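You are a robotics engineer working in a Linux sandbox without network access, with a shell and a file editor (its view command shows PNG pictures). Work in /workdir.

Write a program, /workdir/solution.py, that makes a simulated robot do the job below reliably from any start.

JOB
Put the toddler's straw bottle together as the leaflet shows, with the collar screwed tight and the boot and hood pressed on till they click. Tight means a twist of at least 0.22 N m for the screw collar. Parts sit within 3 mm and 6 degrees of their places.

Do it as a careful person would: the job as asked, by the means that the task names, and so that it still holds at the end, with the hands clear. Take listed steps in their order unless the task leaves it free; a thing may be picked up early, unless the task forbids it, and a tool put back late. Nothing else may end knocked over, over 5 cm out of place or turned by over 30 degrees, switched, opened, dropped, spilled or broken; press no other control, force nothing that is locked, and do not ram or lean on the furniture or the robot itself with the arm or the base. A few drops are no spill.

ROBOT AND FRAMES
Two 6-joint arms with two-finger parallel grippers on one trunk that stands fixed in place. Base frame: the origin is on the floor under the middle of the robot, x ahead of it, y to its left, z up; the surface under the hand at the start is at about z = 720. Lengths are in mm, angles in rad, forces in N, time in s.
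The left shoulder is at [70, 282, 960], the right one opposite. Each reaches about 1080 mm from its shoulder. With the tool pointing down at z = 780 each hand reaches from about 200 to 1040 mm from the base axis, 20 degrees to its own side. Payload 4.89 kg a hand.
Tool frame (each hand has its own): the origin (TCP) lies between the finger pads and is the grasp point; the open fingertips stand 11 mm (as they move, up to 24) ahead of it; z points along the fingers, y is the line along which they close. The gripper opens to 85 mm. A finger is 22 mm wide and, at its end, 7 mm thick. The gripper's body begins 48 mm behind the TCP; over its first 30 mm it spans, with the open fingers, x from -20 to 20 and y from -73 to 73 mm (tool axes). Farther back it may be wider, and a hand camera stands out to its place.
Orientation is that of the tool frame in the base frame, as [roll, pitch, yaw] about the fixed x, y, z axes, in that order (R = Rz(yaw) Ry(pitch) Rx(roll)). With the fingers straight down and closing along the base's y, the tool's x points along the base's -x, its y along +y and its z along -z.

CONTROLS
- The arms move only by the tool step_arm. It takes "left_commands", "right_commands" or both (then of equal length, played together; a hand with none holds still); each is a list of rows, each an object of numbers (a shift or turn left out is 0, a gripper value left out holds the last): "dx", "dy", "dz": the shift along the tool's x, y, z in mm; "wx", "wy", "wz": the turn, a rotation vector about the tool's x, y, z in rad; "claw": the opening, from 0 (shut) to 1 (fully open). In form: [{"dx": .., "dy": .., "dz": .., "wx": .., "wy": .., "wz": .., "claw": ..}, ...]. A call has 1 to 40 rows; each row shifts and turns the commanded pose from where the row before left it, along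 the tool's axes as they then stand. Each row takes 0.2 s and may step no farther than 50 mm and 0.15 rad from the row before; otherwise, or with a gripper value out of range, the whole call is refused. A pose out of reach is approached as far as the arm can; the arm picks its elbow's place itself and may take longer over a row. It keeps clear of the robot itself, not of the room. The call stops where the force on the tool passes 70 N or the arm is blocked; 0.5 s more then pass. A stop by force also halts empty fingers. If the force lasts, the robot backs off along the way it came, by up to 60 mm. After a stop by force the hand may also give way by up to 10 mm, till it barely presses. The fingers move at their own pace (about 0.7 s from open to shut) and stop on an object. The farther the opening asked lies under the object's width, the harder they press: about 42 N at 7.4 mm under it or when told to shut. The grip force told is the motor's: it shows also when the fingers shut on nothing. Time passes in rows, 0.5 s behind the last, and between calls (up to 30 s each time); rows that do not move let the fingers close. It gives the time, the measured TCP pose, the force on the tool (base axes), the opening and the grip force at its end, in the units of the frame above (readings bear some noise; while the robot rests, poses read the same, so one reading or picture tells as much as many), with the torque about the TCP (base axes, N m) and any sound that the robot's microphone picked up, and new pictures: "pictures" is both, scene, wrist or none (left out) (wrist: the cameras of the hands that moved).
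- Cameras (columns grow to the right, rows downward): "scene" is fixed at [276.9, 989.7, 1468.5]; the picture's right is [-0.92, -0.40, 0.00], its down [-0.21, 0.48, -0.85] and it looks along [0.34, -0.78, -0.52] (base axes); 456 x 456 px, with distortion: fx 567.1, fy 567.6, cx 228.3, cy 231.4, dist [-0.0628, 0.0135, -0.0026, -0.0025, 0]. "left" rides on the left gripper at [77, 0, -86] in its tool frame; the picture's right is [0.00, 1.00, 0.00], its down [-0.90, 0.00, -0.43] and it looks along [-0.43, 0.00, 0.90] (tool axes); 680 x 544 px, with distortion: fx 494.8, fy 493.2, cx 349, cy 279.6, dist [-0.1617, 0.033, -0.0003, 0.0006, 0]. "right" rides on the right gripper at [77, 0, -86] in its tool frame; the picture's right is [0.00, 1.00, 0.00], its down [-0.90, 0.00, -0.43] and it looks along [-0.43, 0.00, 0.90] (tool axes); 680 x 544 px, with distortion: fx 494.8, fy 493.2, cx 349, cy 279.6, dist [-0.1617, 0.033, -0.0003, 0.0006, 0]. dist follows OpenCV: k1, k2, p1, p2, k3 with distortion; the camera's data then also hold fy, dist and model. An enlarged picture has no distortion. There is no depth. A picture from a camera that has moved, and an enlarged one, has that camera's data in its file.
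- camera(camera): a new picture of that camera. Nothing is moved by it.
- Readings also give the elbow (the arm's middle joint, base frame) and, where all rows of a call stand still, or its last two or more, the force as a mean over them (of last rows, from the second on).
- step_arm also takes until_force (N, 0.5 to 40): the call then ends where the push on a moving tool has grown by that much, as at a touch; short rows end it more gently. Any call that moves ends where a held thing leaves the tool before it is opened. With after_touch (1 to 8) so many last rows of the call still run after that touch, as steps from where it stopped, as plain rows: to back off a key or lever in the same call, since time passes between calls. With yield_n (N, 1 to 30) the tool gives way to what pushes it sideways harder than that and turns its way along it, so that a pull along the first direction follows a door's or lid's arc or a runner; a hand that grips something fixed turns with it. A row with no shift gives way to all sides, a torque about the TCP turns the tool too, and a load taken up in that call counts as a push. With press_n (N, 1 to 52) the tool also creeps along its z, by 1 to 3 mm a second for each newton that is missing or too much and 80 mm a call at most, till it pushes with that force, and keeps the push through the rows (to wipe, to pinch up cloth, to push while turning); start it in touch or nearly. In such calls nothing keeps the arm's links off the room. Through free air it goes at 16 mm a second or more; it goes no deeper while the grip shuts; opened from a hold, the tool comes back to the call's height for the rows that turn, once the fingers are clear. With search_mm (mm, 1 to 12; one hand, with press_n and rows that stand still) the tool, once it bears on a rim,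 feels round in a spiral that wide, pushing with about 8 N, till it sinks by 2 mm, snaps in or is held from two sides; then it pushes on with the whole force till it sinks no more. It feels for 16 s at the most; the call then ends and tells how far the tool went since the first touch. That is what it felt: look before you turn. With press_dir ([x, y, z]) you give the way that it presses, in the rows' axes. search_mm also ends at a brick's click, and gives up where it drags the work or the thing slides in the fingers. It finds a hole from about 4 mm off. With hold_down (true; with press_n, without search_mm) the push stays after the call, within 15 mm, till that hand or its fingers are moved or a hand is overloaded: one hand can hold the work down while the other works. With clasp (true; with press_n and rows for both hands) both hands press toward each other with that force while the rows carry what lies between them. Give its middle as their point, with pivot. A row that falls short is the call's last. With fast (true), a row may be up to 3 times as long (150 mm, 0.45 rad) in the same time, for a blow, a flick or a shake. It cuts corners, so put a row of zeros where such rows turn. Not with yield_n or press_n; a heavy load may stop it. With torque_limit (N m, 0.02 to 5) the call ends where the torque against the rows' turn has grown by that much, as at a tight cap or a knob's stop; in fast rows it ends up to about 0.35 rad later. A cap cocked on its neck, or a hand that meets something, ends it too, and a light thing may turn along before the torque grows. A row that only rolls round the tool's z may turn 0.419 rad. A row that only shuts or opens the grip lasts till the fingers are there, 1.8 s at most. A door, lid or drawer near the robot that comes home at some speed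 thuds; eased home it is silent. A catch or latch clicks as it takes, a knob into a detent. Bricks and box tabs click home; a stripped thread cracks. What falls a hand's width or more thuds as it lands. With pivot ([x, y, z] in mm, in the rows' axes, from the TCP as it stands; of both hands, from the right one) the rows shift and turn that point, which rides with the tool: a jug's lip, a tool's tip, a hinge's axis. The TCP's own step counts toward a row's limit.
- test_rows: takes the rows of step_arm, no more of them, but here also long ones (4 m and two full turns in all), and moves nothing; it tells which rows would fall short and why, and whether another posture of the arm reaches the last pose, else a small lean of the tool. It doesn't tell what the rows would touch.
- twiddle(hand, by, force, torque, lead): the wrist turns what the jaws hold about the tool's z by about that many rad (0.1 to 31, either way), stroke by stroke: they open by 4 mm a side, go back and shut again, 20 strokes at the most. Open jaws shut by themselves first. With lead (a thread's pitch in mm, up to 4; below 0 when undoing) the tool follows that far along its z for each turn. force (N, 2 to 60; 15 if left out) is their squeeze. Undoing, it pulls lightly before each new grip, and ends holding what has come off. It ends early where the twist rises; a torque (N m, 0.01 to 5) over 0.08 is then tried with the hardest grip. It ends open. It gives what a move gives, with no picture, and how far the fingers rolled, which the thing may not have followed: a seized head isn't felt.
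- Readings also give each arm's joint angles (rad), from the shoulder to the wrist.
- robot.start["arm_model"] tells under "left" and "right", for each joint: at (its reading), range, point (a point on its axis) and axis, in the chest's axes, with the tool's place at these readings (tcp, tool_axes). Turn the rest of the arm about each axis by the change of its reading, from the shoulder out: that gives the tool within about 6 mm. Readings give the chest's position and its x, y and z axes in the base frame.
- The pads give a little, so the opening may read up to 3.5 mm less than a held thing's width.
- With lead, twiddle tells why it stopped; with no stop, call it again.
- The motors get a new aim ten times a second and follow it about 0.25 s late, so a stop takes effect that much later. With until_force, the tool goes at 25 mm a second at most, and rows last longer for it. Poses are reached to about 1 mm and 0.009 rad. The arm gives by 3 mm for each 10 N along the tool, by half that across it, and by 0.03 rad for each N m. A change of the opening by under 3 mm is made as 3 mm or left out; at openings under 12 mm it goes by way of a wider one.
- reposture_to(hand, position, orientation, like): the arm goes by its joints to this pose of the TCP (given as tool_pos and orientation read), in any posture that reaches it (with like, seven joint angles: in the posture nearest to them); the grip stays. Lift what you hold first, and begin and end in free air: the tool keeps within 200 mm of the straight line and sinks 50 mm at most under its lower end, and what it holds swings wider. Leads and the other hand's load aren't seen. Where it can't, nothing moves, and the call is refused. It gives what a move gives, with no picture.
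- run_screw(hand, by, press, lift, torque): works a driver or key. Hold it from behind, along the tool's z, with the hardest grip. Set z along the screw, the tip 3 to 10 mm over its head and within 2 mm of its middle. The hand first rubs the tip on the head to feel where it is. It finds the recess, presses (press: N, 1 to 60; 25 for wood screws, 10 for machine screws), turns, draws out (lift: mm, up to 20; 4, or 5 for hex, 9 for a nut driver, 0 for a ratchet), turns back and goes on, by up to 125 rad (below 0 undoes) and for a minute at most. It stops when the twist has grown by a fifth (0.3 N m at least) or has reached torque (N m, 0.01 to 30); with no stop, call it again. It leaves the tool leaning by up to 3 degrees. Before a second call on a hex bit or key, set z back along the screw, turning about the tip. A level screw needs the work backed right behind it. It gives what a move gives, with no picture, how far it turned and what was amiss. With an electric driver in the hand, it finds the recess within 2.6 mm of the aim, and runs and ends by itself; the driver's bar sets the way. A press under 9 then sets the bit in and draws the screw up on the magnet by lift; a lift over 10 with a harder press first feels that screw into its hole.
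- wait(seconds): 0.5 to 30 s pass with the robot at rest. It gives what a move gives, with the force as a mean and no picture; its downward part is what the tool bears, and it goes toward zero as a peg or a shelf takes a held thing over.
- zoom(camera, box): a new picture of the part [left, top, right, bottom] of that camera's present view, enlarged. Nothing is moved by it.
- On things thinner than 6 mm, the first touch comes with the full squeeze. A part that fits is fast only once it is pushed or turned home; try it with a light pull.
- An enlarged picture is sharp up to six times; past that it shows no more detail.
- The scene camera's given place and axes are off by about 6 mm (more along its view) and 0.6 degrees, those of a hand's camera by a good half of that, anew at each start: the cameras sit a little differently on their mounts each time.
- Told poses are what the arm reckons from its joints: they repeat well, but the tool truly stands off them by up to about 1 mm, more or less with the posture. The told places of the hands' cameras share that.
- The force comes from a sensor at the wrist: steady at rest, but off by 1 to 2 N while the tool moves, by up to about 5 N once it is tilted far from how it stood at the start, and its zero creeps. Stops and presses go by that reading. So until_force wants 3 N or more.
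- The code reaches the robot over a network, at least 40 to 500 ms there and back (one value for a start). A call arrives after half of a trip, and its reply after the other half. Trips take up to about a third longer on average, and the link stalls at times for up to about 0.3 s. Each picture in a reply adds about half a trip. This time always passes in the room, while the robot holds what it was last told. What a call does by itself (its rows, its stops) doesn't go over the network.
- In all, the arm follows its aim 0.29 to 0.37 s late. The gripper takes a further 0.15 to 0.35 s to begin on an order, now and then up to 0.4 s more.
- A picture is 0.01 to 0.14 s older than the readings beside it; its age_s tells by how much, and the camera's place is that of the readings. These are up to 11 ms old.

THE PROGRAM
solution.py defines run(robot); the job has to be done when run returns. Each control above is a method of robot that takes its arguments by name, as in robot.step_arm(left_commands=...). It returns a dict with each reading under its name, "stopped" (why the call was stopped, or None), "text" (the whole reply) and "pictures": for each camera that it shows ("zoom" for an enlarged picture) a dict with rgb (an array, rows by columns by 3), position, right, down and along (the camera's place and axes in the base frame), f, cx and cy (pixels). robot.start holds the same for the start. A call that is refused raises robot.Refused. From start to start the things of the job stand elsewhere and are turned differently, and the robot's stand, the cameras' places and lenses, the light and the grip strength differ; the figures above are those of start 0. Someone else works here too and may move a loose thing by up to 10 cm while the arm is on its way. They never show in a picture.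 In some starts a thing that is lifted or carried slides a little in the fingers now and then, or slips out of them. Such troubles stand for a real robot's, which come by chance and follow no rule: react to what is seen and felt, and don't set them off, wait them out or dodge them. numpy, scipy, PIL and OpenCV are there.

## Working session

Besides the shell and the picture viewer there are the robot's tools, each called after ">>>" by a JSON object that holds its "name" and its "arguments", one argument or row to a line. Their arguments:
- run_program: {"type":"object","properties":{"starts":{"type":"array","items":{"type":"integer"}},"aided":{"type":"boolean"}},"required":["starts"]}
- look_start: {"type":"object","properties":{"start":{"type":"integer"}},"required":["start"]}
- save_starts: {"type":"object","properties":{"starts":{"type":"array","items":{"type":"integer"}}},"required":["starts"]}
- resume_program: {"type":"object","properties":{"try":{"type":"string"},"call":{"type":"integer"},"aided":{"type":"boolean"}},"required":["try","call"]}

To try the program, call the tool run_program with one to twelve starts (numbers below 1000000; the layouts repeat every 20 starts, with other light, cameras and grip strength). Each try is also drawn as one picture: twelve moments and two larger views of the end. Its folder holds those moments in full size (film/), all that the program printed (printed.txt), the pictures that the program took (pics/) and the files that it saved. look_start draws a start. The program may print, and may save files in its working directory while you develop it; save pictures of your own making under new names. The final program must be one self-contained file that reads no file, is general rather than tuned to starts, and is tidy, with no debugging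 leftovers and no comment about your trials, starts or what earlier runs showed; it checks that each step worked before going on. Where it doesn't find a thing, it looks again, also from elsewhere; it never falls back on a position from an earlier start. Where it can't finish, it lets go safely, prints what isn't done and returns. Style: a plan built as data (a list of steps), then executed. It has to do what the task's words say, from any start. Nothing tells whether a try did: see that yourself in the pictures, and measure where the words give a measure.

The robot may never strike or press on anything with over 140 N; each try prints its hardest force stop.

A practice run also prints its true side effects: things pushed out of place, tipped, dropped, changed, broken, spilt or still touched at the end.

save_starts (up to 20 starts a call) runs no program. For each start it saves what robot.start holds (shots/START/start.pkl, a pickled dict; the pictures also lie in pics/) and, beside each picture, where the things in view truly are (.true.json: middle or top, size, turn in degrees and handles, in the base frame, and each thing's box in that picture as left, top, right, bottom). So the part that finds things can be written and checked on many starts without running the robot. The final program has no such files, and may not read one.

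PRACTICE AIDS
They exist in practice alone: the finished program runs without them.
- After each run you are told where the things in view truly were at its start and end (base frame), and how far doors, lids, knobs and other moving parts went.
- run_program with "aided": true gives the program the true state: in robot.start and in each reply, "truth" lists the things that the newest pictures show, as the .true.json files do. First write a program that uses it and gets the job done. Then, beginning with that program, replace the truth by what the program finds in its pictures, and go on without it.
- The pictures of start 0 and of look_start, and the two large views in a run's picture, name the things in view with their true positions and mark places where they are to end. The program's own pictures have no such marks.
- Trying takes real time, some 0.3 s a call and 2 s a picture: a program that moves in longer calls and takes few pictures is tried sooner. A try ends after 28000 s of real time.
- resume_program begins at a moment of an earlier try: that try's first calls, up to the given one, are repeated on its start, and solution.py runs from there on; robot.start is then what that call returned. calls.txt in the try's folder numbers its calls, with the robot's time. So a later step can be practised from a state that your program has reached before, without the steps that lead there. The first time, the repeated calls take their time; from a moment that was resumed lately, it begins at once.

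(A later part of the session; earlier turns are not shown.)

View /workdir/pics/all_scene.png

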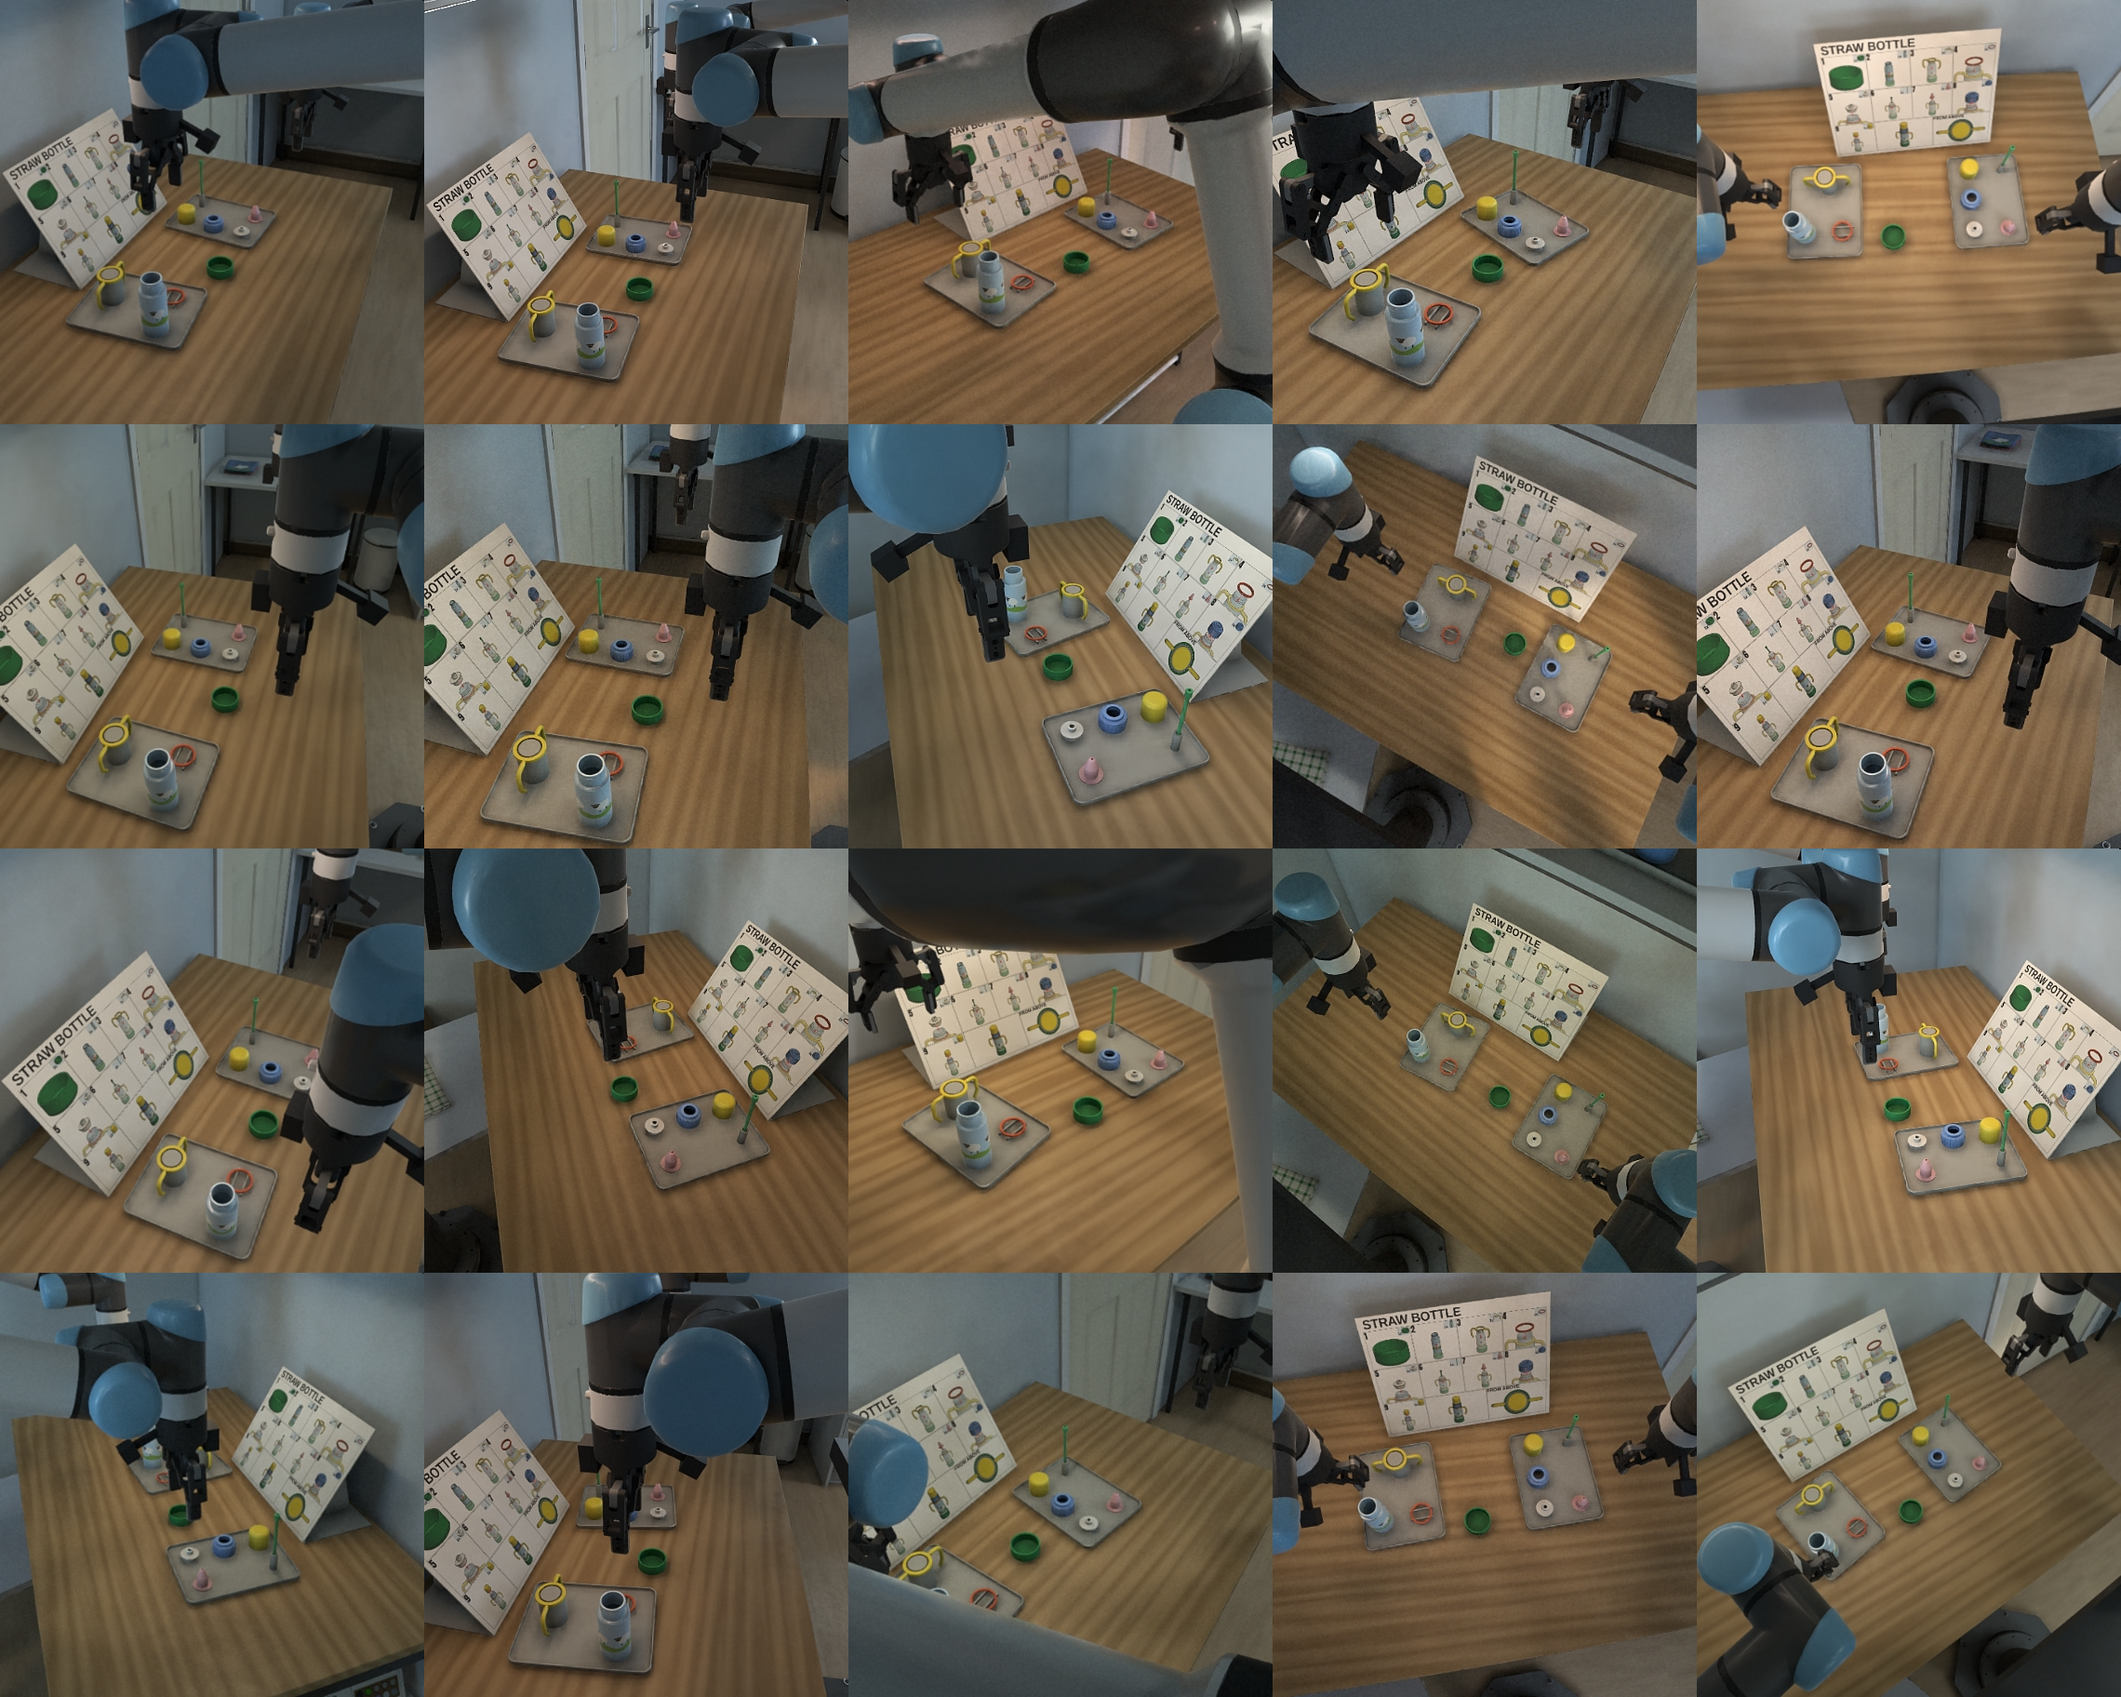

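```bash
cd /workdir; cat > solution.py <<'E'
def run(robot):
    for box in ([115,25,340,175],[120,40,230,140],[220,30,330,130],[130,95,240,175],[220,90,330,170]):
        r=robot.zoom(camera='scene',box=box)
        print(r['text'], {k:(v.shape if k=='rgb' else v) for k,v in r['pictures']['zoom'].items()})
E
```

```text
(no output)
```

>>> {"name": "run_program", "arguments": {
  "starts": [4]
}}

```text
start 4: the program ran to its end; ended at 1 s after 5 calls; force stops 0; side effects: none; picture: runs/002_start4/film.png
truly, at the start (base frame, mm): bottle boot middle [613.0, 139.0, 733.0], turned -169.0 degrees; handle ring middle [765.0, 297.0, 760.0], turned -92.0 degrees; neck ring middle [639.0, 266.0, 734.0], turned -2.0 degrees; straw disc middle [615.0, -68.0, 736.0], turned 0.0 degrees; valve straw middle [775.0, -159.0, 795.0], turned 0.0 degrees; drinking spout middle [615.0, -158.0, 745.0], turned 0.0 degrees; toddler bottle middle [642.0, 361.0, 789.0], turned -92.0 degrees; screw collar middle [695.0, -68.0, 740.0], turned 0.0 degrees; spout hood middle [777.0, -74.0, 745.0], turned 0.0 degrees; straw bottle tray middle [700.0, 309.0, 756.0], turned -92.0 degrees; lid parts tray middle [695.0, -113.0, 742.0], turned -90.0 degrees
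truly, at the end (base frame, mm): bottle boot middle [613.0, 139.0, 733.0], turned -169.0 degrees; handle ring middle [765.0, 297.0, 760.0], turned -92.0 degrees; neck ring middle [639.0, 266.0, 734.0], turned -2.0 degrees; straw disc middle [615.0, -68.0, 736.0], turned 0.0 degrees; valve straw middle [775.0, -159.0, 795.0], turned 0.0 degrees; drinking spout middle [615.0, -158.0, 745.0], turned 0.0 degrees; toddler bottle middle [642.0, 361.0, 789.0], turned -92.0 degrees; screw collar middle [695.0, -68.0, 740.0], turned 0.0 degrees; spout hood middle [777.0, -74.0, 745.0], turned 0.0 degrees; straw bottle tray middle [700.0, 309.0, 756.0], turned -92.0 degrees; lid parts tray middle [695.0, -113.0, 742.0], turned -90.0 degrees
1.99 times; it has an f, cx and cy of its own {'position': array([ 388.4,  121.3, 1687.8]), 'right': array([-0.0856, -0.9963,  0.    ]), 'down': array([-0.9581,  0.0824, -0.2743]), 'along': array([ 0.2733, -0.0235, -0.9617]), 'f': 824.7, 'cx': 228.5, 'cy': 478.1, 'age_s': 0.048, 'rgb': (456, 456, 3)}
4.09 times; it has an f, cx and cy of its own {'position': array([ 388.4,  121.3, 1687.8]), 'right': array([-0.0856, -0.9963,  0.    ]), 'down': array([-0.9581,  0.0824, -0.2743]), 'along': array([ 0.2733, -0.0235, -0.9617]), 'f': 1694.5, 'cx': 448.0, 'cy': 811.1, 'age_s': 0.025, 'rgb': (456, 456, 3)}
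4.07 times; it has an f, cx and cy of its own {'position': array([ 388.4,  121.3, 1687.8]), 'right': array([-0.0856, -0.9963,  0.    ]), 'down': array([-0.9581,  0.0824, -0.2743]), 'along': array([ 0.2733, -0.0235, -0.9617]), 'f': 1684.3, 'cx': 33.6, 'cy': 850.0, 'age_s': 0.036, 'rgb': (456, 456, 3)}
4.12 times; it has an f, cx and cy of its own {'position': array([ 388.4,  121.3, 1687.8]), 'right': array([-0.0856, -0.9963,  0.    ]), 'down': array([-0.9581,  0.0824, -0.2743]), 'along': array([ 0.2733, -0.0235, -0.9617]), 'f': 1703.6, 'cx': 406.8, 'cy': 626.0, 'age_s': 0.023, 'rgb': (456, 456, 3)}
4.10 times; it has an f, cx and cy of its own {'position': array([ 388.4,  121.3, 1687.8]), 'right': array([-0.0856, -0.9963,  0.    ]), 'down': array([-0.9581,  0.0824, -0.2743]), 'along': array([ 0.2733, -0.0235, -0.9617]), 'f': 1697.1, 'cx': 33.9, 'cy': 645.9, 'age_s': 0.037, 'rgb': (456, 456, 3)}
```

```bash
cd /workdir; ls -R runs/002_start4; cat > mont.py <<'E'
import sys
from PIL import Image
out=sys.argv[1]; n=int(sys.argv[2]); sc=float(sys.argv[3]); fs=sys.argv[4:]
ims=[Image.open(f).convert('RGB') for f in fs]
ims=[i.resize((int(i.width*sc),int(i.height*sc)),Image.LANCZOS) for i in ims]
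w=max(i.width for i in ims);h=max(i.height for i in ims)
M=Image.new('RGB',(w*n,h*((len(ims)+n-1)//n)))
for i,im in enumerate(ims): M.paste(im,((i%n)*w,(i//n)*h))
M.save(out)
E
python3 mont.py pics/m.png 2 1.7 $(ls runs/002_start4/pics/*zoom*.png | tail -4)
```

```text
runs/002_start4:
calls.txt
film
film.png
pics
printed.txt
solution.py

runs/002_start4/film:
00_0s.png
01_0s.png
02_0s.png
03_0s.png
04_0s.png
05_0s.png
06_1s.png
07_1s.png
08_1s.png
09_1s.png
10_1s.png
11_1s.png

runs/002_start4/pics:
000_left.json
000_left.png
000_right.json
000_right.png
000_scene.json
000_scene.png
001_zoom.json
001_zoom.png
002_zoom.json
002_zoom.png
003_zoom.json
003_zoom.png
004_zoom.json
004_zoom.png
005_zoom.json
005_zoom.png
```

View /workdir/pics/m.png

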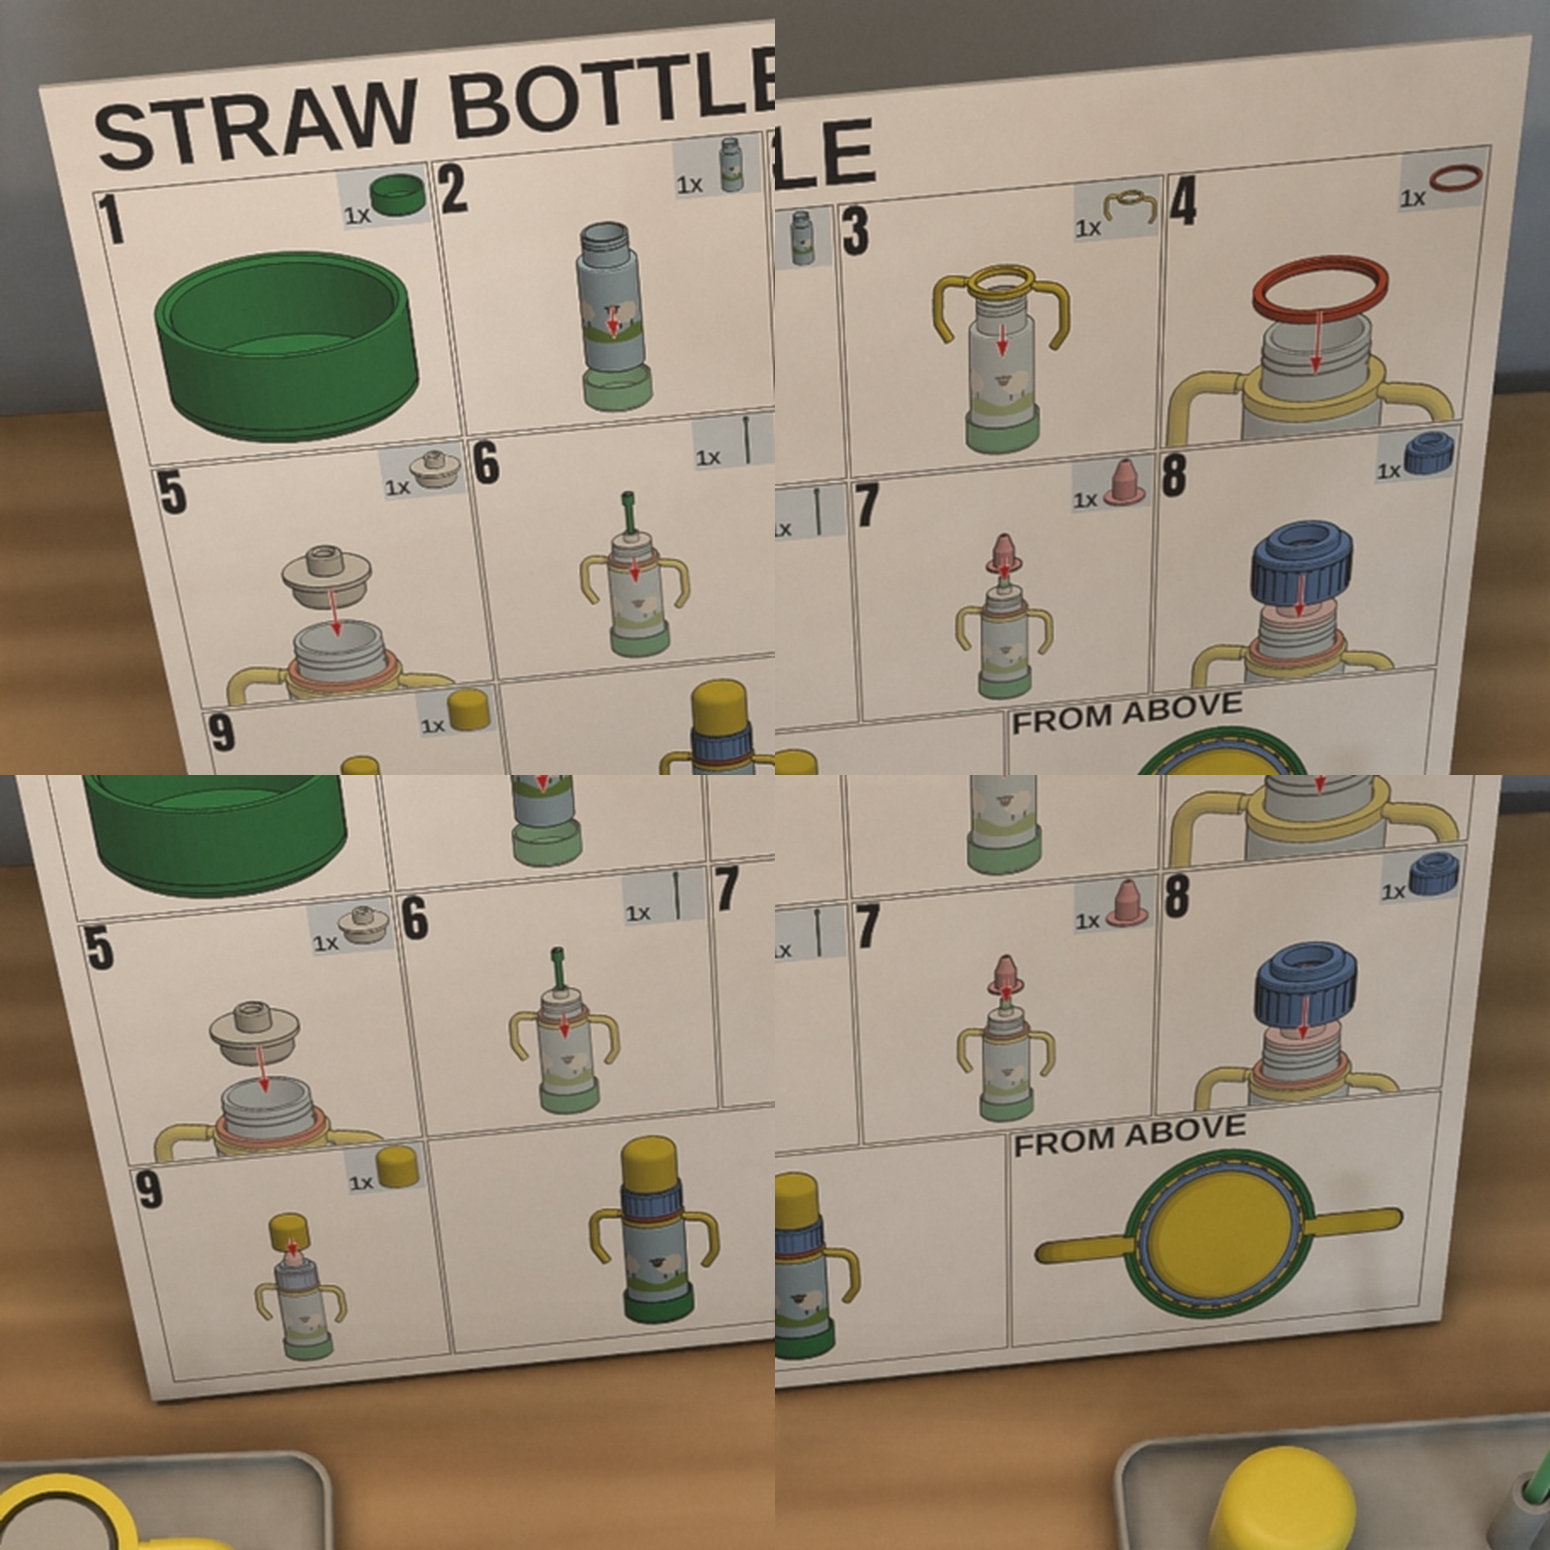

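```bash
cd /workdir; mkdir -p dev; cat > dev/base.py <<'E'
import math, pickle
import numpy as np
import cv2
from scipy.spatial.transform import Rotation as Rot

def down(yaw=0.0, lean=0.0):
    """fingers down; yaw about base z; lean>0 swings the fingers forward (away from camera side)"""
    return Rot.from_euler('z', yaw).as_matrix() @ Rot.from_euler('y', -lean).as_matrix() @ np.diag([-1., 1., -1.])

class Rob:
    def __init__(s, robot):
        s.r = robot; s.last = dict(robot.start); s.n = 0
        s.truth = {t['name']: t for t in robot.start.get('truth', [])} if isinstance(robot.start.get('truth'), list) else {}
    def take(s, rep):
        s.last.update(rep); return rep
    def pose(s, h):
        return np.array(s.last[h + '_tool_pos'], float), Rot.from_euler('xyz', s.last[h + '_orientation']).as_matrix()
    def rows(s, h, p, R, step=40., turn=0.14, claw=None):
        p0, R0 = s.pose(h)
        R = R0 if R is None else R
        rv = Rot.from_matrix(R0.T @ R).as_rotvec()
        n = max(1, math.ceil(np.linalg.norm(p - p0) / step), math.ceil(np.linalg.norm(rv) / turn))
        out = []
        for i in range(n):
            Ri = R0 @ Rot.from_rotvec(rv * i / n).as_matrix()
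            d = Ri.T @ (p - p0) / n
            row = dict(dx=d[0], dy=d[1], dz=d[2], wx=rv[0] / n, wy=rv[1] / n, wz=rv[2] / n)
            row = {k: float(v) for k, v in row.items()}
            if claw is not None: row['claw'] = claw
            out.append(row)
        return out
    def move(s, h, p, R=None, step=40., claw=None, **kw):
        p = np.array(p, float)
        rep = s.take(s.r.step_arm(**{h + '_commands': s.rows(h, p, R, step, claw=claw)}, **kw))
        q, Q = s.pose(h)
        print('move', h, np.round(p, 1), 'err', np.round(q - p, 2), 'rot', None if R is None else np.round(Rot.from_matrix(Q @ R.T).as_rotvec(), 4), 'F', rep.get(h + '_ft_force'), 'w', rep.get(h + '_gripper_width'), rep['stopped'])
        return rep
    def claw(s, h, mm):
        rep = s.take(s.r.step_arm(**{h + '_commands': [dict(claw=max(0, min(1, mm / 85.)))]}))
        print('claw', h, mm, '->', rep[h + '_gripper_width'], rep[h + '_gripper_force'], rep[h + '_ft_force'])
        return rep
    def zoom_at(s, cam, P, rad, ref=None):
        c = ref or s.r.camera(camera=cam)['pictures'][cam]
        u, v, z = proj(c, np.array(P, float))
        k = c['f'] * rad / z
        H, W = c['rgb'].shape[:2]
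        a = W / H
        box = [max(0, u - k * a), max(0, v - k), min(W, u + k * a), min(H, v + k)]
        return s.r.zoom(camera=cam, box=[int(round(b)) for b in box])['pictures']['zoom']

def proj(c, P):
    d = P - np.array(c['position'])
    x, y, z = d @ np.array(c['right']), d @ np.array(c['down']), d @ np.array(c['along'])
    x, y = x / z, y / z
    if c.get('dist') is not None:
        k1, k2, p1, p2, k3 = c['dist']; r2 = x * x + y * y
        g = 1 + k1 * r2 + k2 * r2 ** 2 + k3 * r2 ** 3
        x, y = x * g + 2 * p1 * x * y + p2 * (r2 + 2 * x * x), y * g + p1 * (r2 + 2 * y * y) + 2 * p2 * x * y
    return c['cx'] + c['f'] * x, c['cy'] + c.get('fy', c['f']) * y, z

def look_pose(P, dist, yaw=0., lean=0.):
    R = down(yaw, lean)
    cam = np.array(P, float) - dist * (R @ np.array([-0.431, 0, 0.902]))
    return cam - R @ np.array([77., 0, -86.]), R
E
cat > dev/e1.py <<'E'
def run(robot):
    b = Rob(robot)
    print(robot.start.get('truth'))
    T = {'bottle':(700,307,800,75),'neck':(708,212,734,35),'handle':(830,258,765,62),'boot':(654,79,733,40)}
    for n,(x,y,z,r) in T.items():
        for lean in (0., 0.6):
            p,R = look_pose((x,y,z), 330, 0, lean)
            rep=b.move('left',p,R,pictures='wrist')
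            b.zoom_at('left',(x,y,z),r,rep['pictures']['left'])
    b.move('left',(500,350,1050),down())
    T = {'spout':(654,-169,745,30),'disc':(660,-79,736,30),'collar':(740,-84,740,33),'hood':(821,-95,745,35),'straw':(814,-179,795,80)}
    for n,(x,y,z,r) in T.items():
        for lean in (0., 0.7):
            p,R = look_pose((x,y,z), 300, 0, lean)
            rep=b.move('right',p,R,pictures='wrist')
            b.zoom_at('right',(x,y,z),r,rep['pictures']['right'])
    print(rep['text'])
E
cat dev/base.py dev/e1.py > solution.py
```

```text
(no output)
```

>>> {"name": "run_program", "arguments": {
  "starts": [0],
  "aided": true
}}

```text
start 0: the program ran to its end; ended at 54 s after 37 calls; force stops 0; side effects: none; picture: runs/003_start0/film.png
truly, at the start (base frame, mm): bottle boot middle [654.0, 79.0, 733.0], turned 163.0 degrees; handle ring middle [830.0, 258.0, 760.0], turned -85.0 degrees; neck ring middle [708.0, 212.0, 734.0], turned 5.0 degrees; straw disc middle [660.0, -79.0, 736.0], turned -4.0 degrees; valve straw middle [814.0, -179.0, 795.0], turned -4.0 degrees; drinking spout middle [654.0, -169.0, 745.0], turned -4.0 degrees; toddler bottle middle [700.0, 307.0, 789.0], turned -85.0 degrees; screw collar middle [740.0, -84.0, 740.0], turned -4.0 degrees; spout hood middle [821.0, -95.0, 745.0], turned -4.0 degrees; lid parts tray middle [737.0, -129.0, 742.0], turned -94.0 degrees; straw bottle tray middle [764.0, 262.0, 756.0], turned -85.0 degrees
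truly, at the end (base frame, mm): bottle boot middle [654.0, 79.0, 733.0], turned 163.0 degrees; handle ring middle [830.0, 258.0, 760.0], turned -85.0 degrees; neck ring middle [708.0, 212.0, 734.0], turned 5.0 degrees; straw disc middle [660.0, -79.0, 736.0], turned -4.0 degrees; valve straw middle [814.0, -179.0, 795.0], turned -4.0 degrees; drinking spout middle [654.0, -169.0, 745.0], turned -4.0 degrees; toddler bottle middle [700.0, 307.0, 789.0], turned -85.0 degrees; screw collar middle [740.0, -84.0, 740.0], turned -4.0 degrees; spout hood middle [821.0, -95.0, 745.0], turned -4.0 degrees; lid parts tray middle [737.0, -129.0, 742.0], turned -94.0 degrees; straw bottle leaflet middle [1010.0, 50.0, 853.0], turned -90.0 degrees; straw bottle tray middle [764.0, 262.0, 756.0], turned -85.0 degrees
  976.7] err [ 0.43 -0.9  -0.36] rot [-0.0004  0.003   0.0016] F [-0.7, -0.3, 0.0] w 85.3 None
move left [656.7 258.  902.9] err [-0.05  1.4  -0.06] rot [0.0013 0.001  0.0015] F [0.5, -1.4, -0.4] w 85.3 None
move left [588.8  79.  944.7] err [-0.97 -0.2  -0.06] rot [ 0.0016  0.002  -0.0036] F [0.4, 0.2, 0.6] w 85.3 None
move left [480.7  79.  870.9] err [ 0.25 -0.7  -0.56] rot [-0.003  -0.006  -0.0004] F [0.7, -0.8, -1.1] w 85.3 None
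move left [ 500.  350. 1050.] err [-0.5 -0.1  0.6] rot [-0.0016  0.004  -0.0004] F [-0.1, -0.5, -0.2] w 85.3 None
move right [ 601.7 -169.   929.6] err [-0.1 -0.4  0.3] rot [-0.0006 -0.      0.0006] F [-0.2, -0.1, -0.1] w 85.3 None
move right [ 495.1 -169.   852.5] err [-0.48  0.1  -0.1 ] rot [ 0.0027 -0.003   0.0007] F [-0.7, -0.7, 1.0] w 85.3 None
move right [607.7 -79.  920.6] err [ 0.1  0.8 -0.5] rot [-0.0036  0.005   0.0016] F [0.4, 0.1, -0.5] w 85.3 None
move right [501.1 -79.  843.5] err [ 0.42 -0.5  -0.1 ] rot [-0.0027 -0.     -0.0007] F [-0.2, -0.2, 1.5] w 85.3 None
move right [687.7 -84.  924.6] err [ 0.7 -0.4  0. ] rot [-0.0006 -0.002  -0.0006] F [0.2, -0.1, -0.1] w 85.3 None
move right [581.1 -84.  847.5] err [-0.28  0.    0.1 ] rot [ 0.005  -0.     -0.0043] F [-0.9, -0.1, 1.5] w 85.3 None
move right [768.7 -95.  929.6] err [-0.3  0.7 -0.2] rot [ 0.0004 -0.005   0.0006] F [0.2, 0.3, -0.4] w 85.3 None
move right [662.1 -95.  852.5] err [-0.88  0.3   1.3 ] rot [-0.0003  0.005   0.0053] F [-0.7, -0.7, 1.5] w 85.3 None
move right [ 761.7 -179.   979.6] err [ 0.1 -0.7 -0.4] rot [ 0.0016 -0.002  -0.0056] F [0.1, 0.2, -0.9] w 85.3 None
move right [ 655.1 -179.   902.5] err [-0.28  0.    0.3 ] rot [ 0.0012 -0.002   0.0006] F [-0.6, -0.2, 0.9] w 85.3 None
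time_s: 52.9
left_tool_pos: [500.5, 350.5, 1050.4]
left_orientation: [3.141, -0.004, 3.142]
left_ft_force: [-0.7, -1.0, 1.0]
left_moment: [0.15, -0.1, -0.02]
left_gripper_width: 85.3
left_gripper_force: 0.1
left_joint angles: [-0.148, -0.131, 0.0, 1.93, 1.796, 1.573, -0.148]
left_elbow: [6.1, 404.8, 1381.0]
right_tool_pos: [654.8, -179.0, 902.8]
right_orientation: [3.14, 0.702, -3.142]
right_ft_force: [-0.6, -0.2, 0.9]
right_moment: [0.03, -0.01, 0.05]
right_gripper_width: 85.3
right_gripper_force: 0.1
right_joint angles: [0.23, 0.438, 0.0, 2.093, 3.218, 1.719, 0.178]
right_elbow: [234.0, -372.0, 1345.0]
right joints allow a turn about the tool's z of: [2.793, -3.142]
chest position: [0.1, -0.0, 960.1]
chest axes: [[1.0, -0.0001, 0.0], [0.0001, 1.0, 0.0], [0.0, 0.0, 1.0]]
```

```bash
cd /workdir; head -c 600 runs/003_start0/printed.txt; ls runs/003_start0/pics | grep png | tr '\n' ' '; python3 mont.py pics/m.png 3 1 $(ls runs/003_start0/pics/*zoom*.png | head -8);  python3 mont.py pics/m2.png 3 1 $(ls runs/003_start0/pics/*zoom*.png | tail -10)
```

```text
[{'name': 'bottle boot', 'centre': [654.0, 79.0, 733.0], 'size': [62.0, 62.0, 26.0], 'yaw': 163.0, 'tilt': 0, 'foot_top_z': [720.0, 746.0]}, {'name': 'handle ring', 'centre': [830.0, 258.0, 760.0], 'size': [121.0, 55.0, 64.0], 'yaw': -85.0, 'tilt': 0, 'foot_top_z': [728.0, 792.0]}, {'name': 'neck ring', 'centre': [708.0, 212.0, 734.0], 'size': [51.0, 51.0, 4.0], 'yaw': 5.0, 'tilt': 0, 'foot_top_z': [732.0, 736.0]}, {'name': 'straw disc', 'centre': [660.0, -79.0, 736.0], 'size': [41.0, 41.0, 25.0], 'yaw': -4.0, 'tilt': 0, 'foot_top_z': [724.0, 749.0]}, {'name': 'valve straw', 'centre': [814.0, 000_left.png 000_right.png 000_scene.png 001_left.png 002_zoom.png 003_left.png 004_zoom.png 005_left.png 007_zoom.png 008_left.png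 009_zoom.png 010_left.png 012_zoom.png 013_left.png 014_zoom.png 015_left.png 017_zoom.png 018_left.png 019_zoom.png 022_right.png 023_zoom.png 024_right.png 025_zoom.png 027_right.png 028_zoom.png 029_right.png 031_zoom.png 032_right.png 033_zoom.png 034_right.png 036_zoom.png 037_right.png 038_zoom.png 039_right.png 041_zoom.png 042_right.png 043_zoom.png 044_right.png 046_zoom.png 
```

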